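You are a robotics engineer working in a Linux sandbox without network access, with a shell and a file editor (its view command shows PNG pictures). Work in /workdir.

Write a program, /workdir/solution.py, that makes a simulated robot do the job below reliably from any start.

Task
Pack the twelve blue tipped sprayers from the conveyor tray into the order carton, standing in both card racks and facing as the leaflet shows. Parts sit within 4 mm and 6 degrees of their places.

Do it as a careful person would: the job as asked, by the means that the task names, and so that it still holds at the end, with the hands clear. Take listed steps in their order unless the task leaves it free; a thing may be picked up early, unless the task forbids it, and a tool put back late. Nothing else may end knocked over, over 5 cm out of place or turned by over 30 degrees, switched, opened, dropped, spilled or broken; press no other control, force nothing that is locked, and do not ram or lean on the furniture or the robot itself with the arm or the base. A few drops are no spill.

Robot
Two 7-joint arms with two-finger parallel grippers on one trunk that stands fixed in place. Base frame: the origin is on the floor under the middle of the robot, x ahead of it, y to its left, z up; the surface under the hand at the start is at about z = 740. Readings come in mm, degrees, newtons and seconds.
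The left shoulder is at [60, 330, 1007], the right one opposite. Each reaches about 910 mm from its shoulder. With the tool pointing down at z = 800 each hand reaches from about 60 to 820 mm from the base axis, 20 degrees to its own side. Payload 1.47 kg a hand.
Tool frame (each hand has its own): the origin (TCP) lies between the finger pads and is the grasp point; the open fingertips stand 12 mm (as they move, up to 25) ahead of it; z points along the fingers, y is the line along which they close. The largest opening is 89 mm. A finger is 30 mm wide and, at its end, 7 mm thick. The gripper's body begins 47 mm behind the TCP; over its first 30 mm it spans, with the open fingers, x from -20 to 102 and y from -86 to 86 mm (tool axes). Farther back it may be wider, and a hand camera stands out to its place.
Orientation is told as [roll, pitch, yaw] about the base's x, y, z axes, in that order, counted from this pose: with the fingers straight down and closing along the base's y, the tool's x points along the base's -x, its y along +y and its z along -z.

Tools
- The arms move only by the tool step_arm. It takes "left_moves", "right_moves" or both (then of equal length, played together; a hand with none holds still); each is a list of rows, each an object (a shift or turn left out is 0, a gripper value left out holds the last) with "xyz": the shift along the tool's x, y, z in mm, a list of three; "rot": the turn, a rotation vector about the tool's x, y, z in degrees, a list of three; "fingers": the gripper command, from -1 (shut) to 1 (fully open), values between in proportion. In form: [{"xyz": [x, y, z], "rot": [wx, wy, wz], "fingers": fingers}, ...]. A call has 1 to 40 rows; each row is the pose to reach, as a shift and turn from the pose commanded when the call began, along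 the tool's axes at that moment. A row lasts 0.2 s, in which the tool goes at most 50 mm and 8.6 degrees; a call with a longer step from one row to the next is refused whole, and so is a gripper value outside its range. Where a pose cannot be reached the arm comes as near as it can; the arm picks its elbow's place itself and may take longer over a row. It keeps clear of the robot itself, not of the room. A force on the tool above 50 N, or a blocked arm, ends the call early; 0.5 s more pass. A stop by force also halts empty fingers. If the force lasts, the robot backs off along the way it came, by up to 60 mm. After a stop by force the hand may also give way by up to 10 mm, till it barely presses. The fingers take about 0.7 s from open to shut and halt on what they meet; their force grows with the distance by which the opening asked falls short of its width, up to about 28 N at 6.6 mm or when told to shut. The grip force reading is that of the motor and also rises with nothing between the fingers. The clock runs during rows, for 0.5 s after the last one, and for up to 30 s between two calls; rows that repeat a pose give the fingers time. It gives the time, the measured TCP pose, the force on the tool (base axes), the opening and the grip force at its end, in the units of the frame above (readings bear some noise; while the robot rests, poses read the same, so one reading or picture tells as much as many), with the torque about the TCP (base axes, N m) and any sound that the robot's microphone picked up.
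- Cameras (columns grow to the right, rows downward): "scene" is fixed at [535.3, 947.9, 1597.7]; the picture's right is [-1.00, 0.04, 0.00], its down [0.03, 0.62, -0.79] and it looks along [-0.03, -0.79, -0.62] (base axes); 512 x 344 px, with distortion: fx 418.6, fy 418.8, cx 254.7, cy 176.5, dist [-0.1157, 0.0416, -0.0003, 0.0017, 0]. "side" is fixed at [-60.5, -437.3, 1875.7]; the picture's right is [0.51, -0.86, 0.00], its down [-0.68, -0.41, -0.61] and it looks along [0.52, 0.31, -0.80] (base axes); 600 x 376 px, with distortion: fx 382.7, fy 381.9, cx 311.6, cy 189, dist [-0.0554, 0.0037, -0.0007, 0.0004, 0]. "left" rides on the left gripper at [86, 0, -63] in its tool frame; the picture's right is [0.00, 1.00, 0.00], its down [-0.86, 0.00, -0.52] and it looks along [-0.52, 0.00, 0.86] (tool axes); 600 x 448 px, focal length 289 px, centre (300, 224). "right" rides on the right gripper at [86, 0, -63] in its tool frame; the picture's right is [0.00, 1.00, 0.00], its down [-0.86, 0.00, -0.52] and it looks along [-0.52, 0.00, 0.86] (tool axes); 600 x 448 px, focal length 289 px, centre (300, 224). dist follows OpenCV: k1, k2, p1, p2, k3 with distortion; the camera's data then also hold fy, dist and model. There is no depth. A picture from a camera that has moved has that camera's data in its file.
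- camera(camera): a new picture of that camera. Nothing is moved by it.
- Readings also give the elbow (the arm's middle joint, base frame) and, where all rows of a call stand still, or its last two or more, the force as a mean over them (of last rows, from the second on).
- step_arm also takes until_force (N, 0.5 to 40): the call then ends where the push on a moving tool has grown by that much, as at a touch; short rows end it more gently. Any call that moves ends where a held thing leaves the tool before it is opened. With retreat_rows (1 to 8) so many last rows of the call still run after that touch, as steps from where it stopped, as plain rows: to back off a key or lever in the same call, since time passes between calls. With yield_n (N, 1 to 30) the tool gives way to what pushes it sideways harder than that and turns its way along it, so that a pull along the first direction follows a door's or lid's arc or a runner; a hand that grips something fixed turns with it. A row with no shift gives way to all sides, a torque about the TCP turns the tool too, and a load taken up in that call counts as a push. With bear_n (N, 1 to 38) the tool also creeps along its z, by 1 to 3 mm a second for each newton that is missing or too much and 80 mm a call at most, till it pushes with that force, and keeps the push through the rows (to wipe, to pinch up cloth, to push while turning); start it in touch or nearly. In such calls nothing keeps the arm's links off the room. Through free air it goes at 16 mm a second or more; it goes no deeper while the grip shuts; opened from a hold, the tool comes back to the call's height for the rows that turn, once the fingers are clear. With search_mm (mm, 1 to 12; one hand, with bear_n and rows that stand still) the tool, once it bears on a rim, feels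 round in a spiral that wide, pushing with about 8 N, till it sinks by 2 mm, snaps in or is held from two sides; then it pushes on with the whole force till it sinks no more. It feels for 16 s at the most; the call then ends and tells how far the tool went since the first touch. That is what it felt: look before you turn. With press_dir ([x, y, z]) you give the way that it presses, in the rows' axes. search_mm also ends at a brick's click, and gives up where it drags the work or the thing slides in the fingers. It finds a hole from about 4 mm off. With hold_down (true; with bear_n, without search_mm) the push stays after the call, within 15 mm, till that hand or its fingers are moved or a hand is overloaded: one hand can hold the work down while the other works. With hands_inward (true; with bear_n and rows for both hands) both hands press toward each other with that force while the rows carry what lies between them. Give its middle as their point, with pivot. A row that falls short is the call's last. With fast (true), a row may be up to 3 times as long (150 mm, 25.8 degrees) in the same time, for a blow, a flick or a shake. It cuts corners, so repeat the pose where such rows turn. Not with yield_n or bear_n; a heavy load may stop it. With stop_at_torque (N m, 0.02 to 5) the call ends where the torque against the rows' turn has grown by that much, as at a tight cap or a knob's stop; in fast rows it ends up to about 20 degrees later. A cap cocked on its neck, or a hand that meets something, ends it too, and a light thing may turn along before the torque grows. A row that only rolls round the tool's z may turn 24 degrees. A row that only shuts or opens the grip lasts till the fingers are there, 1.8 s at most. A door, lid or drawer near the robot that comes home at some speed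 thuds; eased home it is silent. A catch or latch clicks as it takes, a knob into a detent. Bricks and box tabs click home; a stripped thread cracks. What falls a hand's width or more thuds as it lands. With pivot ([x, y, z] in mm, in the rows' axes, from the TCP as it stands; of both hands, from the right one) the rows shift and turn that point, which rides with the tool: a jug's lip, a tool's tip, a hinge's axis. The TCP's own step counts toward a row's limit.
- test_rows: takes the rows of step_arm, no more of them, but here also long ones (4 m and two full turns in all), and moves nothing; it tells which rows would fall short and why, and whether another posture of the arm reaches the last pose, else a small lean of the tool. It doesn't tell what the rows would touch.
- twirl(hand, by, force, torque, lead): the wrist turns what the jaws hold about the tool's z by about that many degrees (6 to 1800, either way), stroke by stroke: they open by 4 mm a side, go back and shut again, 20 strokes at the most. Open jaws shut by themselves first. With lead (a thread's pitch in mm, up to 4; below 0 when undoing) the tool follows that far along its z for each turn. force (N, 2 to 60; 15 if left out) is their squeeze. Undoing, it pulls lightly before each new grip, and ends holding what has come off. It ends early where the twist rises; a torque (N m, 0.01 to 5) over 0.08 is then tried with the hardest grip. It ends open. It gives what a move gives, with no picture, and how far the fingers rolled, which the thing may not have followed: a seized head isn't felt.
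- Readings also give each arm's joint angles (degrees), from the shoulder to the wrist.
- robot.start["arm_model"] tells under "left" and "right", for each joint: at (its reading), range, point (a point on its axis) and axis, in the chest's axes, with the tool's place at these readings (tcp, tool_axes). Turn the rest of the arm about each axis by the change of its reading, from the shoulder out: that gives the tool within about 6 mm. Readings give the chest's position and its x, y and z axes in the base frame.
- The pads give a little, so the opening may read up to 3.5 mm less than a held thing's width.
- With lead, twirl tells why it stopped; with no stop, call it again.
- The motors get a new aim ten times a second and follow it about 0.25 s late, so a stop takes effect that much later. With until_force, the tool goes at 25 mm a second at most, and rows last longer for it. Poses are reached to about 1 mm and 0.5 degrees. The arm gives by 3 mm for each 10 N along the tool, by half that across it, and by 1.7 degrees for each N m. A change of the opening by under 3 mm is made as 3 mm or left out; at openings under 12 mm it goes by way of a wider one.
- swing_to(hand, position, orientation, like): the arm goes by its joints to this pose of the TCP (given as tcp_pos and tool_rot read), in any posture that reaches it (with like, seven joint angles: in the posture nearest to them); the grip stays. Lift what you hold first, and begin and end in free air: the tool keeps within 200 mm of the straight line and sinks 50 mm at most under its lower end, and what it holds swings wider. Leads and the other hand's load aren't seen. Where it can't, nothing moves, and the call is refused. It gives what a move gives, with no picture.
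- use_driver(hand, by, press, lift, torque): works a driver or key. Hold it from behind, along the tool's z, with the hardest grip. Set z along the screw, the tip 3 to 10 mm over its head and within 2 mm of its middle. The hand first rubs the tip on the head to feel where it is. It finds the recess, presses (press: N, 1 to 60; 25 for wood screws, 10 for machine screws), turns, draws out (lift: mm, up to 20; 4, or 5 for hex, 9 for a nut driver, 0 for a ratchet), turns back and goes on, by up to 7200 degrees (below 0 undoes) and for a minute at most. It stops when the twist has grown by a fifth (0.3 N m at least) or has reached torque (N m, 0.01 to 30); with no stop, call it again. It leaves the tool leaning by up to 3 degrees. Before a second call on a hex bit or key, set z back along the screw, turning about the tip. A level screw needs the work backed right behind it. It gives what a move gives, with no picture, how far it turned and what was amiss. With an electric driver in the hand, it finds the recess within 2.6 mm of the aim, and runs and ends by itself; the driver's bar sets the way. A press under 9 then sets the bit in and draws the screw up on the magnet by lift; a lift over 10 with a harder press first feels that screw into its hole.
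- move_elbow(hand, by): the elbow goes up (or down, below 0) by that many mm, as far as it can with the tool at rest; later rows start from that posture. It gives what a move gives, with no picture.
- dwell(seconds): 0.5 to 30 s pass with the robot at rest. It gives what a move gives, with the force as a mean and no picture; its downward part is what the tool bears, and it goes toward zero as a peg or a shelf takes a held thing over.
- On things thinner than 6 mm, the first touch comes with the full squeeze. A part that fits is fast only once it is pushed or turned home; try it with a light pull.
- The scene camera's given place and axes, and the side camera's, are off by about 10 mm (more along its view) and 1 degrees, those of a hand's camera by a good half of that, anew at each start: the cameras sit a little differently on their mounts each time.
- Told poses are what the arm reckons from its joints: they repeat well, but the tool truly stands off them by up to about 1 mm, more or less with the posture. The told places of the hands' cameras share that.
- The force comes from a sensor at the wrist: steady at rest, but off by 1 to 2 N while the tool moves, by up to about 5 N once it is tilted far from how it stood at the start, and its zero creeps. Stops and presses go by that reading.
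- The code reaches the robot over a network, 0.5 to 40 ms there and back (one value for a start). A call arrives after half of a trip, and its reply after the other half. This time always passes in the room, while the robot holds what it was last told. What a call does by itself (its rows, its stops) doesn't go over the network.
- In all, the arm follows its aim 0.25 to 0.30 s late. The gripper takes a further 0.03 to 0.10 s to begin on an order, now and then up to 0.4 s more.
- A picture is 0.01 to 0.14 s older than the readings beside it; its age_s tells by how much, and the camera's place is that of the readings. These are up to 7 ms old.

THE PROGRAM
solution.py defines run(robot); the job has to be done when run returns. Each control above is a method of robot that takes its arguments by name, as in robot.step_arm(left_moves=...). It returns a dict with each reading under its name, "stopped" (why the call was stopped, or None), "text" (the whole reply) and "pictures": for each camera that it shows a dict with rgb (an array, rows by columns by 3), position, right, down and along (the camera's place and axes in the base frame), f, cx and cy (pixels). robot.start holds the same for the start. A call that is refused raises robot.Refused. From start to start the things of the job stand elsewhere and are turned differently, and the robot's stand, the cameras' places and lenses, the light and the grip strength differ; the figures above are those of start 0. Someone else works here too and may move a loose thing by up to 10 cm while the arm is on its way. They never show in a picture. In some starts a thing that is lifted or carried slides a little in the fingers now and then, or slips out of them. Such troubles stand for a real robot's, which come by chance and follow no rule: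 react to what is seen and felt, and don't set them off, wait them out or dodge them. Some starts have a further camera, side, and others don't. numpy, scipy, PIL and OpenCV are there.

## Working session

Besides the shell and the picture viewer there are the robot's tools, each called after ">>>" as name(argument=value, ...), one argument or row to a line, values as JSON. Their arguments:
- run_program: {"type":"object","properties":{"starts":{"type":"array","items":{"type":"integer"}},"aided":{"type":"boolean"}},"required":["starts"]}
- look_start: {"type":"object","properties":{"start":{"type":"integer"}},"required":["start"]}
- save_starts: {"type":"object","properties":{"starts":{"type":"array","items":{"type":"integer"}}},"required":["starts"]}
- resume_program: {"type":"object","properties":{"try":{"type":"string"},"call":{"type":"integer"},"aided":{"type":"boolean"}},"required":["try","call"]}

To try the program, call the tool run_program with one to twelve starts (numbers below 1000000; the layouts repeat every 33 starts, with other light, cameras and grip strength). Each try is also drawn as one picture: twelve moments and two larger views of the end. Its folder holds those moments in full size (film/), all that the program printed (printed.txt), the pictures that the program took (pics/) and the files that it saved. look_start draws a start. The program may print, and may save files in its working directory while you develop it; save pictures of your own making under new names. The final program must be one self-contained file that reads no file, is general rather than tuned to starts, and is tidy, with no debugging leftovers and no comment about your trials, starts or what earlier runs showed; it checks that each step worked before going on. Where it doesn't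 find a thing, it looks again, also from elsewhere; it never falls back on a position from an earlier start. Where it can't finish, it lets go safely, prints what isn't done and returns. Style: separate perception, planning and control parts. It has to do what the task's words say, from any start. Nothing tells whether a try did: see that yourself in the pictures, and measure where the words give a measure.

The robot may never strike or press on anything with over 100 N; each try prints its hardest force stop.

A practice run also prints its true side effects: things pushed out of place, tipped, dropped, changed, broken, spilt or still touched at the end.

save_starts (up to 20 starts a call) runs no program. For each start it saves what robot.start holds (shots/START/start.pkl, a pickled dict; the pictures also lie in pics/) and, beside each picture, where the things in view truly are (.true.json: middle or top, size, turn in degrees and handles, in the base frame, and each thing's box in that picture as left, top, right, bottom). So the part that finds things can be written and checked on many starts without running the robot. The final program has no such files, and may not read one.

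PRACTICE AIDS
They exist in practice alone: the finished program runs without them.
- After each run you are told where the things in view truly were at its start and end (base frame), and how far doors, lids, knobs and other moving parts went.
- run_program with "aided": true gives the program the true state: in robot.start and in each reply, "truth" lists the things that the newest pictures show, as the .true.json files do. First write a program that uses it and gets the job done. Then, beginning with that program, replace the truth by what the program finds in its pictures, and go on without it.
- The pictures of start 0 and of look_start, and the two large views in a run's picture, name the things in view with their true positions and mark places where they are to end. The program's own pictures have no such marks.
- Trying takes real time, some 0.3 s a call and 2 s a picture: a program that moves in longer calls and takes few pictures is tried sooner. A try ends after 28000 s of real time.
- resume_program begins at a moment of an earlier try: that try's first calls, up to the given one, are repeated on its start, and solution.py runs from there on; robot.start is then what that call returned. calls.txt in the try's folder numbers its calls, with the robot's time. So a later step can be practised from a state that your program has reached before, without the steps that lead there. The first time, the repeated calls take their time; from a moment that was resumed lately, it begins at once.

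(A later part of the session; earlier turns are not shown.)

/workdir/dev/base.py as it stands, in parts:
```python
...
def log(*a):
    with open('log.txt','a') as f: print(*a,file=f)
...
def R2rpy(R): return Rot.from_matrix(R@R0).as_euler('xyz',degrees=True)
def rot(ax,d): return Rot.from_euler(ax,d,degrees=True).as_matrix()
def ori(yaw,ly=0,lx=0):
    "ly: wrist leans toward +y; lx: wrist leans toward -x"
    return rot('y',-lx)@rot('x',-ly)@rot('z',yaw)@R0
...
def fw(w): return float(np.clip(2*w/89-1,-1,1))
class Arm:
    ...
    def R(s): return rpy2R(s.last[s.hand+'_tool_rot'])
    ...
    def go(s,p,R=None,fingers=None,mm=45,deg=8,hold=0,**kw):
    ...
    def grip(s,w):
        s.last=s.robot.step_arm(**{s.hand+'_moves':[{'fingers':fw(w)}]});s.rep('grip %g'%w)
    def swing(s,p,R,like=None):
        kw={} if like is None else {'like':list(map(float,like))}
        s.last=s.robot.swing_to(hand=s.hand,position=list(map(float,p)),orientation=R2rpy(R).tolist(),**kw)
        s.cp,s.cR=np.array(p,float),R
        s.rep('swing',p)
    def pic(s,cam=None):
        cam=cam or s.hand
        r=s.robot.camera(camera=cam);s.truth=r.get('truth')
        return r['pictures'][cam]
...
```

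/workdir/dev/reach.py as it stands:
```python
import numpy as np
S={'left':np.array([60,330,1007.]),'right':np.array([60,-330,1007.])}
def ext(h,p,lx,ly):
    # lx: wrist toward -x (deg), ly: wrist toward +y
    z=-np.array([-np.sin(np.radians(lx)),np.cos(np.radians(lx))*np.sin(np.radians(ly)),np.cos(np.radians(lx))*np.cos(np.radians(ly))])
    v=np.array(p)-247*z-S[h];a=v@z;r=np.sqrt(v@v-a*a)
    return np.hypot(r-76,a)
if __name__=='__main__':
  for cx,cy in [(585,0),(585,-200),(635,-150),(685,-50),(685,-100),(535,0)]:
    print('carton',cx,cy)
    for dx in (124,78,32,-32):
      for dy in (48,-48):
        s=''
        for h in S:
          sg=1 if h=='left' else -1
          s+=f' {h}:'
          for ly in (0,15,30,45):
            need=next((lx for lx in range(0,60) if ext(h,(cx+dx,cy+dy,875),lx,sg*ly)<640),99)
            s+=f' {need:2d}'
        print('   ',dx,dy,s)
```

```bash
cd /workdir
grep -E '^l go \[ 450  400 1080|^r go \[ 450 -250|^l grip 0|^r grip 0' runs/007*/log.txt | sed 's/ F .* q / q /'; python3 -c "
import sys; sys.path.insert(0,'dev')
from reach import *
print(ext('right',(753.8,-116.2,960.4),0,-25), ext('right',(843.4, -480.3, 1056.9),30,7), ext('right',(827.3, -607.1, 1007.0),30,7))
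for g in (25,30,35):
  print(g,[ next(lx for lx in range(40) if ext(h,(x-u*np.sin(np.radians(lx)),y,z0+u*np.cos(np.radians(lx))),lx,s*g)<638) for h,s,x,y,z0 in [('right',-1,816,-17,816),('right',-1,816,-113,816),('right',-1,767,-17,816),('left',1,786,180,850),('left',1,786,130,850),('left',1,730,130,850),('left',1,651,-133,816),('left',1,551,-233,816),('left',1,602,-133,816)] for u in (58,130)])
"
```

```text
l go [ 450  400 1080] -> [450.1, 400.0, 1079.6] q [-17, -16, 6, 115, 1, 81, 79]
l go [ 450  400 1080] -> [449.6, 400.0, 1079.5] q [-6, -16, -4, 115, -1, 81, -9]
l go [ 450  400 1080] -> [450.4, 400.1, 1080.1] q [6, -11, -27, 111, 18, 88, -112]
l grip 0  -> [565.7, 179.8, 907.6] q [18, 13, -11, 114, 34, 55, -103]
l go [ 450  400 1080] -> [449.1, 399.2, 1081.4] q [22, -14, -40, 111, 15, 87, -109]
r grip 0  -> [546.0, 5.8, 868.3] q [3, 24, 38, 114, -53, 36, 76]
r go [ 450 -250 1080] -> [451.3, -251.7, 1079.8] q [-125, 44, 144, 136, -25, 57, 0]
l grip 0  -> [618.5, 179.1, 906.8] q [30, 25, -28, 100, 42, 63, -106]
l go [ 450  400 1080] -> [447.3, 399.4, 1077.7] q [60, -36, -64, 112, -6, 85, -89]
r grip 0  -> [546.8, 4.4, 867.1] q [-114, -22, 150, 118, -11, 24, 48]
r go [ 450 -250 1080] -> [450.9, -250.4, 1081.1] q [-134, 41, 150, 137, -18, 55, -5]
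l grip 0  -> [673.2, 180.0, 905.3] q [144, -48, -121, 86, -18, 60, -71]
l go [ 450  400 1080] -> [450.3, 399.9, 1080.2] q [86, -73, -58, 108, -38, 101, -58]
r grip 0  -> [547.0, 4.7, 868.5] q [-115, -21, 151, 117, -13, 25, 50]
r go [ 450 -250 1080] -> [449.4, -250.9, 1078.5] q [-136, 40, 152, 138, -15, 54, -6]
l grip 0  -> [619.0, 266.3, 906.6] q [118, -75, -87, 98, -54, 76, -56]
l go [ 450  400 1080] -> [448.8, 399.0, 1081.5] q [87, -75, -57, 108, -40, 102, -57]
r grip 0  -> [547.1, 4.7, 867.0] q [-113, -22, 149, 118, -11, 24, 49]
r go [ 450 -250 1080] -> [450.1, -250.9, 1079.5] q [-139, 39, 153, 138, -13, 54, -8]
649.4611950423794 646.0111996964789 649.1542680896181
25 [16, 15, 11, 11, 6, 7, 5, 7, 6, 8, 0, 0, 0, 0, 0, 0, 0, 0]
30 [15, 14, 11, 10, 5, 6, 5, 6, 5, 7, 0, 0, 0, 0, 0, 0, 0, 0]
35 [14, 12, 10, 10, 4, 5, 4, 6, 5, 6, 0, 0, 0, 0, 0, 0, 0, 0]
```

```bash
cd /workdir
cat > dev/oracle_run.py <<'E'
import json
GAM=25
SH={'left':np.array([60,330,1007.]),'right':np.array([60,-330,1007.])}
def ext(h,p,R):
    z=R[:,2];v=p-247*z-SH[h];a=v@z
    return np.hypot(np.sqrt(v@v-a*a)-76,a)
def G(psi,lx=0): return rot('y',-lx)@rot('z',psi-90)@ori(-90,-GAM)
def tcp(o,psi,lx=0,up=0): return np.array(o,float)+rot('y',-lx)@rot('z',psi)@[-7,0,58+up]
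def need(h,o,psi,ups): return next(lx for lx in range(40) if all(ext(h,tcp(o,psi,lx,u),G(psi,lx))<638 for u in ups))
HOME={'left':([480,400,1100],G(-90),[0,-5,-10,105,25,75,-95]),'right':([480,-400,1100],G(90),[0,-5,10,105,25,75,-95])}
def home(a): a.swing(*HOME[a.hand])
def things(a,name): return [t for t in a.last.get('truth') or [] if name in t['name']]
def held(a,name,tag):
    ts=things(a,name)
    if not ts: log('HELD',tag,'none');return
    t=min(ts,key=lambda t:np.linalg.norm(a.p-t['centre']))
    log('HELD',tag,name,'t',a.last['t'],'rel',np.round(a.R.T@(t['centre']-a.p)).astype(int),'tilt',t['tilt'],'tooltilt',round(abs(R2rpy(a.R)[0])),'op',a.last[a.hand+'_opening'],t['centre'])
def place(a,H,psi):
    lx=need(a.hand,H,psi,(0,72));T=rot('y',-lx)
    p=tcp(H,psi,lx,72);q=np.array([min(p[0],690),p[1],1020]);l2=next(l for l in range(lx,40) if ext(a.hand,q,G(psi,l))<638)
    a.go(q,G(psi,l2));held(a,'spray','over')
    a.go(p,G(psi,lx),hold=2);held(a,'spray','hover')
    a.go(tcp(H,psi,lx,15*np.sin(np.radians(lx))+1),mm=10,until_force=2);held(a,'spray','in')
    if a.p[2]>tcp(H,psi,lx,15)[2]:
        log('MISS');raise SystemExit
    a.grip(36)
    if lx>5: a.go(a.cp+[58*np.sin(np.radians(lx))-6,0,0],mm=3)
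    a.go(a.cp-a.cR[:,2]*45,mm=15);a.go(q+[-20,0,0],G(psi,l2));a.pic()
    t=min(things(a,'spray'),key=lambda t:np.linalg.norm(H-t['centre']))
    log('PLACED lx',lx,np.round(t['centre']-H-rot('z',psi)@[8,0,0]),t['yaw'],t['tilt'])
def pick(a,o,psi):
    lx=need(a.hand,o,psi,(0,72));s=np.sin(np.radians(lx));sh=np.array([29*s,0,42*s])
    p=tcp(o,psi,lx,72);q=np.array([p[0],p[1],1048])
    while ext(a.hand,q,G(psi,lx))>638: q[0]-=5
    a.go(q,G(psi,lx),fingers=fw(41));a.pic();a.go(tcp(o,psi,lx,45)+sh,hold=1)
    a.go(tcp(o,psi,lx)+sh,mm=10,until_force=4);a.grip(0);held(a,'spray','grip')
    a.go(p,mm=20);held(a,'spray','out');a.go(q);held(a,'spray','up')
    if a.last[a.hand+'_opening']<20: log('LOST');raise SystemExit
def job(robot):
    l=Arm(robot,'left');r=Arm(robot,'right')
    home(l);r.swing([450,-200,1120],ori(-90),[20,-10,0,105,0,85,-75]);r.pic()
    f=things(r,'flap')
    if not f: r.go([520,-80,1050]);r.pic();r.go([520,-80,1050]);f=things(r,'flap')
    f=f[0];off={'near':(166,0),'far':(-166,0),'left':(0,-103),'right':(0,103)}[f['name'].split()[2]]
    cx,cy=np.array(f['pivot'][:2])+off;log('carton',cx,cy)
    for k in range(2):
        r.go([520,-380,1100],ori(-90));r.pic();r.go(r.cp)
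        t=max((t for t in things(r,'rack') if t['centre'][1]<cy-110),key=lambda t:t['centre'][1])
        x,y,_=t['centre'];yaw=t['yaw']%180-90;g=-10 if cx>650 else 0
        Gr=lambda a:rot('z',a)@ori(-90,g)
        r.go([x-40,y,960],Gr(yaw),fingers=fw(40));r.pic();r.go(r.cp)
        t=min(things(r,'rack'),key=lambda u:np.linalg.norm(np.array(u['centre'])-t['centre']))
        if abs(t['centre'][0]-x)+abs(t['centre'][1]-y)>2: log('MOVED',x,y,t)
        x,y,_=t['centre'];yaw=t['yaw']%180-90
        r.go([x,y,915],Gr(yaw),hold=1);r.go([x,y,866],mm=10,until_force=4);r.grip(0);held(r,'rack','grip')
        r.go([x,y,900],mm=15);held(r,'rack','out');r.go([min(x,660),y,1040],mm=30);held(r,'rack','up')
        r.go([cx-20,cy-42,1030],Gr(0));r.go([cx,cy-42,1025],hold=2);held(r,'rack','over')
        r.go([cx,cy-42,990],mm=10,until_force=4);held(r,'rack','in')
        if r.last['stopped']: log('MISS');raise SystemExit
        if k==0: r.go([cx,cy-42,882],mm=25);r.go([cx,cy+48.5,882],mm=20,hold=1)
        else: r.go([cx,cy-48.5,990],hold=1)
        r.go([cx,r.cp[1],866],mm=10,until_force=4);held(r,'rack','down')
        if r.p[2]>880: log('MISS');raise SystemExit
        r.grip(30);r.go(r.cp+[0,-10,60]);r.go([cx-60,cy-50,1020])
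    r.pic();r.go(r.cp);rk=sorted(things(r,'rack'),key=lambda t:-t['centre'][1]);log('RACKS',[(t['centre'],t['yaw']) for t in rk]);home(r)
    rk=[np.array(t['centre'][:2]+[816.]) for t in rk]
    l.go([560,cy+310,1080],G(-90));l.pic();l.go(l.cp)
    sp=sorted([(np.array(t['centre']),t['yaw']) for t in things(l,'blue')],key=lambda s:round(s[0][0]/55)*1000+s[0][1]);log('n',len(sp))
    relay=rk[0]+[-82.5,8,0]
    holes=[(c+[x,-8,0],90) for x in (131,82.5,34) for c in rk]+[(c+[-x,8,0],-90) for x in (34,82.5,131) for c in rk[::-1]]
    for (c,yaw),(H,psi) in zip(sp,holes):
        pick(l,c-rot('z',yaw)@[8,0,0],yaw)
        if psi==90:
            place(l,relay,0);home(l)
            pick(r,relay,0);place(r,H,90);home(r)
        else:
            place(l,H,psi);home(l)
def run(robot):
    try: job(robot)
    except SystemExit: robot.camera(camera='scene')
E
cat dev/base.py dev/oracle_run.py > solution.py
```

```text
(no output)
```

>>> run_program(
  starts=[1,2,9],
  aided=true,
)

```text
start 1: the program ran to its end; ended at 502 s after 321 calls; force stops 0; side effects: none; picture: runs/009_start1/film.png
truly, at the start (base frame, mm): card rack middle [620.0, -228.0, 809.0], turned -86.0 degrees; blue tipped short sprayer middle [464.0, 389.0, 850.0], turned -94.0 degrees; blue tipped short sprayer middle [520.0, 389.0, 850.0], turned -87.0 degrees; blue tipped short sprayer middle [630.0, 389.0, 850.0], turned -91.0 degrees; blue tipped short sprayer middle [685.0, 389.0, 850.0], turned -93.0 degrees; blue tipped short sprayer middle [520.0, 302.0, 850.0], turned -88.0 degrees; blue tipped short sprayer middle [575.0, 302.0, 850.0], turned -90.0 degrees; card rack middle [561.0, -444.0, 809.0], turned -109.0 degrees; blue tipped short sprayer middle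 [630.0, 302.0, 850.0], turned -92.0 degrees; blue tipped short sprayer middle [684.0, 302.0, 850.0], turned -94.0 degrees; blue tipped short sprayer middle [465.0, 215.0, 850.0], turned -87.0 degrees; blue tipped short sprayer middle [520.0, 215.0, 850.0], turned -89.0 degrees; blue tipped short sprayer middle [575.0, 215.0, 850.0], turned -91.0 degrees; blue tipped short sprayer middle [686.0, 215.0, 850.0], turned -86.0 degrees; order carton near flap middle [412.0, 0.0, 837.0], turned to 172.0 degrees (shut -90.0, open 172.0); order carton right flap middle [585.0, -110.0, 842.0], turned to 172.0 degrees (shut -90.0, open 172.0)
truly, at the end (base frame, mm): card rack middle [583.0, 50.0, 815.0], turned -90.0 degrees; blue tipped short sprayer middle [714.0, -48.0, 816.0], turned 90.0 degrees; blue tipped short sprayer middle [616.0, 49.0, 816.0], turned 90.0 degrees; blue tipped short sprayer middle [502.0, -47.0, 816.0], turned -90.0 degrees; blue tipped short sprayer middle [452.0, 50.0, 816.0], turned -90.0 degrees; blue tipped short sprayer middle [665.0, -48.0, 816.0], turned 90.0 degrees; blue tipped short sprayer middle [550.0, -48.0, 816.0], turned -90.0 degrees; card rack middle [584.0, -48.0, 815.0], turned -90.0 degrees; blue tipped short sprayer middle [549.0, 50.0, 816.0], turned -90.0 degrees; blue tipped short sprayer middle [452.0, -48.0, 816.0], turned -91.0 degrees; blue tipped short sprayer middle [713.0, 51.0, 816.0], turned 90.0 degrees; blue tipped short sprayer middle [665.0, 49.0, 816.0], turned 90.0 degrees; blue tipped short sprayer middle [617.0, -50.0, 816.0], turned 90.0 degrees; blue tipped short sprayer middle [501.0, 50.0, 816.0], turned -90.0 degrees; green tipped short sprayer middle [466.0, 302.0, 850.0], turned -86.0 degrees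; red tipped short sprayer middle [575.0, 389.0, 850.0], turned -89.0 degrees
truly, parts that move: order carton near flap turns from -90 (shut) to 172 (open) degrees: 172 at the start, 172 to 172 on the way, 172 at the end; order carton right flap turns from -90 (shut) to 172 (open) degrees: 172 at the start, 172 to 172.1 on the way, 172.1 at the end; order carton left flap turns from -90 (shut) to 172 (open) degrees: 172 at the start, 172 to 172.1 on the way, 172.1 at the end; order carton far flap turns from -90 (shut) to 172 (open) degrees: 172 at the start, 172 to 172 on the way, 172 at the end

start 2: the program ran to its end; ended at 502 s after 318 calls; force stops 0; side effects: none; picture: runs/009_start2/film.png
truly, at the start (base frame, mm): card rack middle [665.0, -406.0, 809.0], turned -85.0 degrees; blue tipped short sprayer middle [464.0, 189.0, 850.0], turned -94.0 degrees; blue tipped short sprayer middle [520.0, 189.0, 850.0], turned -87.0 degrees; blue tipped short sprayer middle [630.0, 189.0, 850.0], turned -91.0 degrees; blue tipped short sprayer middle [685.0, 189.0, 850.0], turned -93.0 degrees; blue tipped short sprayer middle [520.0, 102.0, 850.0], turned -88.0 degrees; blue tipped short sprayer middle [575.0, 102.0, 850.0], turned -90.0 degrees; card rack middle [710.0, -587.0, 809.0], turned 105.0 degrees; blue tipped short sprayer middle [630.0, 102.0, 850.0], turned -92.0 degrees; blue tipped short sprayer middle [684.0, 102.0, 850.0], turned -94.0 degrees; blue tipped short sprayer middle [465.0, 15.0, 850.0], turned -87.0 degrees; blue tipped short sprayer middle [520.0, 15.0, 850.0], turned -89.0 degrees; blue tipped short sprayer middle [575.0, 15.0, 850.0], turned -91.0 degrees; blue tipped short sprayer middle [686.0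, 15.0, 850.0], turned -86.0 degrees; order carton near flap middle [412.0, -200.0, 837.0], turned to 172.0 degrees (shut -90.0, open 172.0); order carton left flap middle [585.0, -90.0, 842.0], turned to 172.0 degrees (shut -90.0, open 172.0)
truly, at the end (base frame, mm): card rack middle [584.0, -152.0, 815.0], turned -90.0 degrees; blue tipped short sprayer middle [714.0, -249.0, 816.0], turned 90.0 degrees; blue tipped short sprayer middle [616.0, -151.0, 816.0], turned 89.0 degrees; blue tipped short sprayer middle [500.0, -249.0, 816.0], turned -91.0 degrees; blue tipped short sprayer middle [452.0, -152.0, 816.0], turned -90.0 degrees; blue tipped short sprayer middle [665.0, -248.0, 816.0], turned 90.0 degrees; blue tipped short sprayer middle [550.0, -249.0, 816.0], turned -90.0 degrees; card rack middle [584.0, -248.0, 815.0], turned 90.0 degrees; blue tipped short sprayer middle [550.0, -151.0, 816.0], turned -90.0 degrees; blue tipped short sprayer middle [451.0, -248.0, 816.0], turned -91.0 degrees; blue tipped short sprayer middle [713.0, -152.0, 816.0], turned 89.0 degrees; blue tipped short sprayer middle [665.0, -152.0, 816.0], turned 89.0 degrees; blue tipped short sprayer middle [617.0, -248.0, 816.0], turned 90.0 degrees; blue tipped short sprayer middle [500.0, -151.0, 816.0], turned -91.0 degrees; order carton right flap middle [584.0, -309.0, 842.0], turned to 172.1 degrees (shut -90.0, open 172.0); red tipped short sprayer middle [575.0, 189.0, 850.0], turned -89.0 degrees
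truly, parts that move: order carton near flap turns from -90 (shut) to 172 (open) degrees: 172 at the start, 172 to 172 on the way, 172 at the end; order carton left flap turns from -90 (shut) to 172 (open) degrees: 172 at the start, 172 to 172.1 on the way, 172.1 at the end; order carton right flap turns from -90 (shut) to 172 (open) degrees: 172 at the start, 172 to 172.1 on the way, 172.1 at the end; order carton far flap turns from -90 (shut) to 172 (open) degrees: 172 at the start, 172 to 172 on the way, 172 at the end

start 9: the program ran to its end; ended at 155 s after 105 calls; force stops 0; side effects: feed sprayer is still touched; picture: runs/009_start9/film.png
truly, at the start (base frame, mm): card rack middle [684.0, -341.0, 809.0], turned -98.0 degrees; blue tipped short sprayer middle [564.0, 289.0, 850.0], turned -94.0 degrees; blue tipped short sprayer middle [620.0, 289.0, 850.0], turned -87.0 degrees; blue tipped short sprayer middle [730.0, 289.0, 850.0], turned -91.0 degrees; blue tipped short sprayer middle [784.0, 289.0, 850.0], turned -93.0 degrees; blue tipped short sprayer middle [620.0, 202.0, 850.0], turned -88.0 degrees; blue tipped short sprayer middle [675.0, 202.0, 850.0], turned -90.0 degrees; card rack middle [723.0, -520.0, 809.0], turned 91.0 degrees; blue tipped short sprayer middle [730.0, 202.0, 850.0], turned -92.0 degrees; blue tipped short sprayer middle [784.0, 202.0, 850.0], turned -94.0 degrees; blue tipped short sprayer middle [565.0, 115.0, 850.0], turned -87.0 degrees; blue tipped short sprayer middle [620.0, 115.0, 850.0], turned -89.0 degrees; blue tipped short sprayer middle [675.0, 115.0, 850.0], turned -91.0 degrees; blue tipped short sprayer middle [786.0, 115.0, 850.0], turned -86.0 degrees; green tipped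 short sprayer middle [565.0, 202.0, 850.0], turned -86.0 degrees; order carton near flap middle [512.0, -100.0, 837.0], turned to 172.0 degrees (shut -90.0, open 172.0)
truly, at the end (base frame, mm): card rack middle [684.0, -52.0, 815.0], turned -90.0 degrees; blue tipped short sprayer middle [803.0, -151.0, 876.0], turned 89.0 degrees; blue tipped short sprayer middle [620.0, 289.0, 850.0], turned -87.0 degrees; blue tipped short sprayer middle [730.0, 289.0, 850.0], turned -91.0 degrees; blue tipped short sprayer middle [784.0, 289.0, 850.0], turned -93.0 degrees; blue tipped short sprayer middle [620.0, 202.0, 850.0], turned -88.0 degrees; blue tipped short sprayer middle [675.0, 202.0, 850.0], turned -90.0 degrees; card rack middle [684.0, -148.0, 815.0], turned 90.0 degrees; blue tipped short sprayer middle [730.0, 202.0, 850.0], turned -92.0 degrees; blue tipped short sprayer middle [784.0, 202.0, 850.0], turned -94.0 degrees; blue tipped short sprayer middle [816.0, -52.0, 816.0], turned 83.0 degrees; blue tipped short sprayer middle [620.0, 115.0, 850.0], turned -89.0 degrees; blue tipped short sprayer middle [675.0, 115.0, 850.0], turned -91.0 degrees; blue tipped short sprayer middle [786.0, 115.0, 850.0], turned -86.0 degrees; order carton far flap middle [858.0, -100.0, 837.0], turned to 172.0 degrees (shut -90.0, open 172.0); order carton right flap middle [685.0, -209.0, 842.0], turned to 172.0 degrees (shut -90.0, open 172.0)
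truly, parts that move: order carton near flap turns from -90 (shut) to 172 (open) degrees: 172 at the start, 172 to 172 on the way, 172 at the end; order carton right flap turns from -90 (shut) to 172 (open) degrees: 172 at the start, 172 to 172 on the way, 172 at the end; order carton left flap turns from -90 (shut) to 172 (open) degrees: 172 at the start, 172 to 172 on the way, 172 at the end; order carton far flap turns from -90 (shut) to 172 (open) degrees: 172 at the start, 172 to 172 on the way, 172 at the end
```

```bash
cd /workdir; for d in runs/009* runs/010* runs/011*; do echo == $d; grep -E 'PLACED|MISS|LOST|MOVED|RACKS|reach|^n |sound|thud|left the' $d/log.txt | cut -c1-170;  done
```

```text
== runs/009_start1
RACKS [([585.0, 49.0, 815.0], -90.0), ([585.0, -49.0, 815.0], -90.0)]
n 12
PLACED lx 0 [2. 1. 0.] 0.0 0
PLACED lx 2 [1. 1. 0.] 90.0 0
PLACED lx 0 [-0.  0.  0.] 0.0 0
PLACED lx 0 [1. 1. 0.] 90.0 0
PLACED lx 0 [-2.  1.  0.] 0.0 0
PLACED lx 0 [-1. -1.  0.] 90.0 0
PLACED lx 0 [0. 1. 0.] 1.0 0
PLACED lx 0 [0. 1. 0.] 90.0 0
PLACED lx 0 [-0.  1.  0.] 1.0 0
PLACED lx 0 [-1. -1.  0.] 90.0 0
PLACED lx 0 [-2.  0.  0.] 0.0 0
PLACED lx 0 [-1. -1.  0.] 90.0 0
PLACED lx 0 [1. 0. 0.] -90.0 0
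PLACED lx 0 [1. 0. 0.] -90.0 0
PLACED lx 0 [-1.  1.  0.] -90.0 0
PLACED lx 0 [-1.  1.  0.] -90.0 0
PLACED lx 0 [-2.  1.  0.] -91.0 0
PLACED lx 0 [-2.  1.  0.] -90.0 0
== runs/009_start2
RACKS [([584.0, -152.0, 815.0], -90.0), ([584.0, -249.0, 815.0], 90.0)]
n 12
PLACED lx 0 [-2. -1.  0.] 0.0 0
PLACED lx 0 [-0.  1.  0.] 90.0 0
PLACED lx 0 [-0. -1.  0.] 0.0 0
PLACED lx 0 [-1. -1.  0.] 90.0 0
PLACED lx 0 [-0.  0.  0.] 0.0 0
PLACED lx 0 [-2.  1.  0.] 90.0 0
PLACED lx 0 [-0.  0.  0.] 0.0 0
PLACED lx 0 [-1.  1.  0.] 90.0 0
PLACED lx 0 [-2.  0.  0.] 0.0 0
PLACED lx 0 [-2.  0.  0.] 90.0 0
PLACED lx 0 [-0.  0.  0.] 0.0 0
PLACED lx 0 [-2.  0.  0.] 90.0 0
PLACED lx 0 [1. 0. 0.] -90.0 0
PLACED lx 0 [1. 1. 0.] -90.0 0
PLACED lx 0 [-1.  0.  0.] -90.0 0
PLACED lx 0 [-1.  0.  0.] -90.0 0
PLACED lx 0 [-2.  1.  0.] -91.0 0
PLACED lx 0 [-1.  0.  0.] -90.0 0
== runs/009_start9
RACKS [([685.0, -52.0, 815.0], -90.0), ([684.0, -148.0, 815.0], 90.0)]
n 12
PLACED lx 0 [0. 1. 0.] 0.0 0
PLACED lx 14 [-0.  0.  0.] 83.0 0
PLACED lx 0 [-0.  2.  0.] 0.0 0
MISS
== runs/010*
== runs/011*grep: runs/010*/log.txt: No such file or directory
grep: runs/011*/log.txt: No such file or directory
```

```bash
cd /workdir; ls; ls runs
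```

```text
dev
mont.py
pics
runs
shots
solution.py
start0
tools_sum.py
002_start0
003_start0
004_start14
005_start14
006_start14
007_start14
008_start14
009_start1
009_start2
009_start9
```

```bash
cd /workdir; cat dev/base.py; cat dev/oracle_run.py
```

```text
import numpy as np
from scipy.spatial.transform import Rotation as Rot
def log(*a):
    with open('log.txt','a') as f: print(*a,file=f)
R0=np.diag([-1.,1.,-1.])
def rpy2R(r): return Rot.from_euler('xyz',r,degrees=True).as_matrix()@R0
def R2rpy(R): return Rot.from_matrix(R@R0).as_euler('xyz',degrees=True)
def rot(ax,d): return Rot.from_euler(ax,d,degrees=True).as_matrix()
def ori(yaw,ly=0,lx=0):
    "ly: wrist leans toward +y; lx: wrist leans toward -x"
    return rot('y',-lx)@rot('x',-ly)@rot('z',yaw)@R0
CAM=np.array([86.,0,-63])
def fw(w): return float(np.clip(2*w/89-1,-1,1))
class Arm:
    def __init__(s,robot,hand):
        s.robot=robot;s.hand=hand;s.last=robot.start
        s.cp=s.p;s.cR=s.R
    @property
    def p(s): return np.array(s.last[s.hand+'_tcp_pos'],float)
    @property
    def R(s): return rpy2R(s.last[s.hand+'_tool_rot'])
    def rows(s,p,R,fingers=None,mm=45,deg=8):
        d=s.cR.T@(np.array(p,float)-s.cp);w=Rot.from_matrix(s.cR.T@R).as_rotvec(degrees=True)
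        n=int(max(1,np.ceil(np.linalg.norm(d)/mm),np.ceil(np.linalg.norm(w)/deg)))
        rows=[{'xyz':(d*k/n).tolist(),'rot':(w*k/n).tolist()} for k in range(1,n+1)]
        if fingers is not None:
            for r in rows: r['fingers']=fingers
        return rows
    def rep(s,tag,p=None):
        l=s.last;h=s.hand
        extra=[x[:110] for x in l['text'].split('\n') if not any(x.startswith(k) for k in ('t:','left_','right_','chest','left joints','right joints'))]
        log(h[0],tag,'' if p is None else np.round(p,1),'->',l[h+'_tcp_pos'],'F',l[h+'_force'],'op',l[h+'_opening'],'q',np.round(l[h+'_joint angles']).astype(int).tolist(),*extra)
    def go(s,p,R=None,fingers=None,mm=45,deg=8,hold=0,**kw):
        R=s.cR if R is None else R
        rows=s.rows(p,R,fingers,mm,deg)
        rows+=[rows[-1]]*hold
        s.last=s.robot.step_arm(**{s.hand+'_moves':rows},**kw)
        s.cp,s.cR=np.array(p,float),R
        if s.last['stopped'] or 'out of reach' in s.last['text']: s.cp,s.cR=s.p,s.R
        s.rep('go',p)
        return s.last
    def grip(s,w):
        s.last=s.robot.step_arm(**{s.hand+'_moves':[{'fingers':fw(w)}]});s.rep('grip %g'%w)
    def swing(s,p,R,like=None):
        kw={} if like is None else {'like':list(map(float,like))}
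        s.last=s.robot.swing_to(hand=s.hand,position=list(map(float,p)),orientation=R2rpy(R).tolist(),**kw)
        s.cp,s.cR=np.array(p,float),R
        s.rep('swing',p)
    def pic(s,cam=None):
        cam=cam or s.hand
        r=s.robot.camera(camera=cam);s.truth=r.get('truth')
        return r['pictures'][cam]
def show(truth,near=None,r=60,name=''):
    for t in truth or []:
        if name in t['name'] and (near is None or np.linalg.norm(np.array(t['centre'][:2])-near[:2])<r): log('     truth',t['name'][:9],t['centre'],'yaw',t.get('yaw'),'tilt',t.get('tilt'),t.get('foot_top_z'))
import json
GAM=25
SH={'left':np.array([60,330,1007.]),'right':np.array([60,-330,1007.])}
def ext(h,p,R):
    z=R[:,2];v=p-247*z-SH[h];a=v@z
    return np.hypot(np.sqrt(v@v-a*a)-76,a)
def G(psi,lx=0): return rot('y',-lx)@rot('z',psi-90)@ori(-90,-GAM)
def tcp(o,psi,lx=0,up=0): return np.array(o,float)+rot('y',-lx)@rot('z',psi)@[-7,0,58+up]
def need(h,o,psi,ups): return next(lx for lx in range(40) if all(ext(h,tcp(o,psi,lx,u),G(psi,lx))<638 for u in ups))
HOME={'left':([480,400,1100],G(-90),[0,-5,-10,105,25,75,-95]),'right':([480,-400,1100],G(90),[0,-5,10,105,25,75,-95])}
def home(a): a.swing(*HOME[a.hand])
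def things(a,name): return [t for t in a.last.get('truth') or [] if name in t['name']]
def held(a,name,tag):
    ts=things(a,name)
    if not ts: log('HELD',tag,'none');return
    t=min(ts,key=lambda t:np.linalg.norm(a.p-t['centre']))
    log('HELD',tag,name,'t',a.last['t'],'rel',np.round(a.R.T@(t['centre']-a.p)).astype(int),'tilt',t['tilt'],'tooltilt',round(abs(R2rpy(a.R)[0])),'op',a.last[a.hand+'_opening'],t['centre'])
def place(a,H,psi):
    lx=need(a.hand,H,psi,(0,72));T=rot('y',-lx)
    p=tcp(H,psi,lx,72);q=np.array([min(p[0],690),p[1],1020]);l2=next(l for l in range(lx,40) if ext(a.hand,q,G(psi,l))<638)
    a.go(q,G(psi,l2));held(a,'spray','over')
    a.go(p,G(psi,lx),hold=2);held(a,'spray','hover')
    a.go(tcp(H,psi,lx,15*np.sin(np.radians(lx))+1),mm=10,until_force=2);held(a,'spray','in')
    if a.p[2]>tcp(H,psi,lx,15)[2]:
        log('MISS');raise SystemExit
    a.grip(36)
    if lx>5: a.go(a.cp+[58*np.sin(np.radians(lx))-6,0,0],mm=3)
    a.go(a.cp-a.cR[:,2]*45,mm=15);a.go(q+[-20,0,0],G(psi,l2));a.pic()
    t=min(things(a,'spray'),key=lambda t:np.linalg.norm(H-t['centre']))
    log('PLACED lx',lx,np.round(t['centre']-H-rot('z',psi)@[8,0,0]),t['yaw'],t['tilt'])
def pick(a,o,psi):
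    lx=need(a.hand,o,psi,(0,72));s=np.sin(np.radians(lx));sh=np.array([29*s,0,42*s])
    p=tcp(o,psi,lx,72);q=np.array([p[0],p[1],1048])
    while ext(a.hand,q,G(psi,lx))>638: q[0]-=5
    a.go(q,G(psi,lx),fingers=fw(41));a.pic();a.go(tcp(o,psi,lx,45)+sh,hold=1)
    a.go(tcp(o,psi,lx)+sh,mm=10,until_force=4);a.grip(0);held(a,'spray','grip')
    a.go(p,mm=20);held(a,'spray','out');a.go(q);held(a,'spray','up')
    if a.last[a.hand+'_opening']<20: log('LOST');raise SystemExit
def job(robot):
    l=Arm(robot,'left');r=Arm(robot,'right')
    home(l);r.swing([450,-200,1120],ori(-90),[20,-10,0,105,0,85,-75]);r.pic()
    f=things(r,'flap')
    if not f: r.go([520,-80,1050]);r.pic();r.go([520,-80,1050]);f=things(r,'flap')
    f=f[0];off={'near':(166,0),'far':(-166,0),'left':(0,-103),'right':(0,103)}[f['name'].split()[2]]
    cx,cy=np.array(f['pivot'][:2])+off;log('carton',cx,cy)
    for k in range(2):
        r.go([520,-380,1100],ori(-90));r.pic();r.go(r.cp)
        t=max((t for t in things(r,'rack') if t['centre'][1]<cy-110),key=lambda t:t['centre'][1])
        x,y,_=t['centre'];yaw=t['yaw']%180-90;g=-10 if cx>650 else 0
        Gr=lambda a:rot('z',a)@ori(-90,g)
        r.go([x-40,y,960],Gr(yaw),fingers=fw(40));r.pic();r.go(r.cp)
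        t=min(things(r,'rack'),key=lambda u:np.linalg.norm(np.array(u['centre'])-t['centre']))
        if abs(t['centre'][0]-x)+abs(t['centre'][1]-y)>2: log('MOVED',x,y,t)
        x,y,_=t['centre'];yaw=t['yaw']%180-90
        r.go([x,y,915],Gr(yaw),hold=1);r.go([x,y,866],mm=10,until_force=4);r.grip(0);held(r,'rack','grip')
        r.go([x,y,900],mm=15);held(r,'rack','out');r.go([min(x,660),y,1040],mm=30);held(r,'rack','up')
        r.go([cx-20,cy-42,1030],Gr(0));r.go([cx,cy-42,1025],hold=2);held(r,'rack','over')
        r.go([cx,cy-42,990],mm=10,until_force=4);held(r,'rack','in')
        if r.last['stopped']: log('MISS');raise SystemExit
        if k==0: r.go([cx,cy-42,882],mm=25);r.go([cx,cy+48.5,882],mm=20,hold=1)
        else: r.go([cx,cy-48.5,990],hold=1)
        r.go([cx,r.cp[1],866],mm=10,until_force=4);held(r,'rack','down')
        if r.p[2]>880: log('MISS');raise SystemExit
        r.grip(30);r.go(r.cp+[0,-10,60]);r.go([cx-60,cy-50,1020])
    r.pic();r.go(r.cp);rk=sorted(things(r,'rack'),key=lambda t:-t['centre'][1]);log('RACKS',[(t['centre'],t['yaw']) for t in rk]);home(r)
    rk=[np.array(t['centre'][:2]+[816.]) for t in rk]
    l.go([560,cy+310,1080],G(-90));l.pic();l.go(l.cp)
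    sp=sorted([(np.array(t['centre']),t['yaw']) for t in things(l,'blue')],key=lambda s:round(s[0][0]/55)*1000+s[0][1]);log('n',len(sp))
    relay=rk[0]+[-82.5,8,0]
    holes=[(c+[x,-8,0],90) for x in (131,82.5,34) for c in rk]+[(c+[-x,8,0],-90) for x in (34,82.5,131) for c in rk[::-1]]
    for (c,yaw),(H,psi) in zip(sp,holes):
        pick(l,c-rot('z',yaw)@[8,0,0],yaw)
        if psi==90:
            place(l,relay,0);home(l)
            pick(r,relay,0);place(r,H,90);home(r)
        else:
            place(l,H,psi);home(l)
def run(robot):
    try: job(robot)
    except SystemExit: robot.camera(camera='scene')
```

```bash
cd /workdir; grep -E "HELD|PLACED|MISS|MOVED|RACKS|carton" runs/009_start9/log.txt | cut -c1-170; tail -12 runs/009_start9/log.txt | cut -c1-260
```

```text
carton 685.0 -100.0
HELD grip rack t 14.2 rel [-10  -1  56] tilt 0 tooltilt 0 op 4.0 [683.0, -341.0, 809.0]
HELD out rack t 15.4 rel [-10  -1  56] tilt 0 tooltilt 0 op 4.0 [683.0, -341.0, 843.0]
HELD up rack t 17.1 rel [-10  -1  56] tilt 0 tooltilt 0 op 4.0 [659.0, -341.0, 983.0]
HELD over rack t 20.0 rel [-10   0  56] tilt 0 tooltilt 0 op 4.0 [685.0, -142.0, 968.0]
HELD in rack t 21.9 rel [-10  -1  56] tilt 0 tooltilt 0 op 4.0 [684.0, -142.0, 933.0]
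HELD down rack t 26.8 rel [-11   0  56] tilt 0 tooltilt 0 op 4.0 [685.0, -52.0, 815.0]
HELD grip rack t 42.1 rel [-10   0  57] tilt 0 tooltilt 0 op 4.0 [723.0, -520.0, 809.0]
HELD out rack t 43.3 rel [-9  0 57] tilt 0 tooltilt 0 op 4.0 [723.0, -520.0, 842.0]
HELD up rack t 45.3 rel [-10   0  56] tilt 0 tooltilt 0 op 4.0 [660.0, -520.0, 984.0]
HELD over rack t 48.9 rel [-9  0 57] tilt 0 tooltilt 0 op 4.0 [684.0, -141.0, 967.0]
HELD in rack t 50.9 rel [-9 -1 57] tilt 0 tooltilt 0 op 4.0 [684.0, -141.0, 932.0]
HELD down rack t 57.4 rel [-9 -1 57] tilt 0 tooltilt 0 op 4.0 [684.0, -148.0, 815.0]
RACKS [([685.0, -52.0, 815.0], -90.0), ([684.0, -148.0, 815.0], 90.0)]
HELD grip spray t 71.9 rel [-10   0  58] tilt 0 tooltilt 0 op 28.0 [565.0, 115.0, 850.0]
HELD out spray t 73.3 rel [-10   0  58] tilt 0 tooltilt 0 op 28.0 [565.0, 115.0, 923.0]
HELD up spray t 74.3 rel [-10  -1  57] tilt 0 tooltilt 0 op 28.0 [566.0, 115.0, 991.0]
HELD over spray t 77.0 rel [-9 -1 58] tilt 0 tooltilt 0 op 28.0 [613.0, -43.0, 964.0]
HELD hover spray t 78.4 rel [-9 -1 58] tilt 0 tooltilt 0 op 28.0 [612.0, -43.0, 888.0]
HELD in spray t 81.8 rel [-9  0 58] tilt 0 tooltilt 0 op 28.0 [611.0, -43.0, 817.0]
PLACED lx 0 [0. 1. 0.] 0.0 0
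HELD grip spray t 97.2 rel [-10   0  59] tilt 0 tooltilt 0 op 28.0 [611.0, -44.0, 817.0]
HELD out spray t 98.6 rel [-10  -1  59] tilt 0 tooltilt 0 op 28.0 [611.0, -44.0, 889.0]
HELD up spray t 99.8 rel [-10   0  59] tilt 0 tooltilt 0 op 28.0 [611.0, -44.0, 990.0]
HELD over spray t 102.9 rel [-8 -1 59] tilt 14 tooltilt 15 op 28.0 [703.0, -49.0, 964.0]
HELD hover spray t 104.5 rel [-8 -1 60] tilt 14 tooltilt 15 op 28.0 [797.0, -49.0, 886.0]
HELD in spray t 108.0 rel [-8 -1 59] tilt 14 tooltilt 15 op 28.0 [813.0, -49.0, 824.0]
PLACED lx 14 [-0.  0.  0.] 83.0 0
HELD grip spray t 121.2 rel [-9  0 58] tilt 0 tooltilt 0 op 28.0 [563.0, 289.0, 851.0]
HELD out spray t 122.6 rel [-10   0  58] tilt 0 tooltilt 0 op 28.0 [563.0, 289.0, 923.0]
HELD up spray t 123.6 rel [-10   0  58] tilt 0 tooltilt 0 op 28.0 [563.0, 289.0, 991.0]
HELD over spray t 126.7 rel [-9  0 58] tilt 1 tooltilt 0 op 28.0 [612.0, -43.0, 961.0]
HELD hover spray t 128.0 rel [-13   0  62] tilt 3 tooltilt 0 op 28.0 [610.0, -43.0, 882.0]
HELD in spray t 131.6 rel [-13  -1  62] tilt 3 tooltilt 0 op 28.0 [610.0, -42.0, 817.0]
PLACED lx 0 [-0.  2.  0.] 0.0 0
HELD grip spray t 146.9 rel [-11  -1  59] tilt 0 tooltilt 0 op 28.0 [610.0, -43.0, 817.0]
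HELD out spray t 148.2 rel [-11  -1  60] tilt 0 tooltilt 0 op 28.0 [610.0, -43.0, 888.0]
HELD up spray t 149.6 rel [-14   0  64] tilt 3 tooltilt 0 op 28.0 [609.0, -43.0, 985.0]
HELD over spray t 152.5 rel [-19  -1  69] tilt 12 tooltilt 12 op 28.0 [703.0, -150.0, 951.0]
HELD hover spray t 154.1 rel [-20  -1  69] tilt 12 tooltilt 12 op 28.0 [802.0, -151.0, 876.0]
HELD in spray t 155.1 rel [-20  -1  69] tilt 12 tooltilt 12 op 28.0 [803.0, -151.0, 876.0]
MISS
HELD grip spray t 146.9 rel [-11  -1  59] tilt 0 tooltilt 0 op 28.0 [610.0, -43.0, 817.0]
r go [595.5 -44.  946. ] -> [595.0, -43.9, 947.0] F [0.1, 0.6, -0.6] op 28.0 q [-10, 19, 45, 109, -40, 42, 58]
HELD out spray t 148.2 rel [-11  -1  60] tilt 0 tooltilt 0 op 28.0 [610.0, -43.0, 888.0]
r go [ 595.5  -44.  1048. ] -> [595.3, -43.5, 1049.0] F [0.5, 0.9, -0.5] op 28.0 q [-11, 13, 48, 99, -29, 54, 48]
HELD up spray t 149.6 rel [-14   0  64] tilt 3 tooltilt 0 op 28.0 [609.0, -43.0, 985.0]
r go [ 690. -163. 1020.] -> [690.2, -162.5, 1020.4] F [0.5, 1.1, -0.2] op 28.0 q [-38, 41, 67, 84, -18, 59, -70]
HELD over spray t 152.5 rel [-19  -1  69] tilt 12 tooltilt 12 op 28.0 [703.0, -150.0, 951.0]
r go [ 790.2 -163.   943.6] -> [789.8, -162.4, 945.4] F [-0.8, 0.5, 2.6] op 28.0 q [-16, 62, 54, 49, -25, 67, -75]
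HELD hover spray t 154.1 rel [-20  -1  69] tilt 12 tooltilt 12 op 28.0 [802.0, -151.0, 876.0]
r go [ 803.2 -163.   876.7] -> [790.4, -162.2, 945.4] F [0.2, 0.8, 0.8] op 28.0 q [-16, 62, 54, 49, -25, 67, -76] stopped in row 1 (right hand): the force on the tool changed by as much as was asked; the commanded pose now l
HELD in spray t 155.1 rel [-20  -1  69] tilt 12 tooltilt 12 op 28.0 [803.0, -151.0, 876.0]
MISS
```

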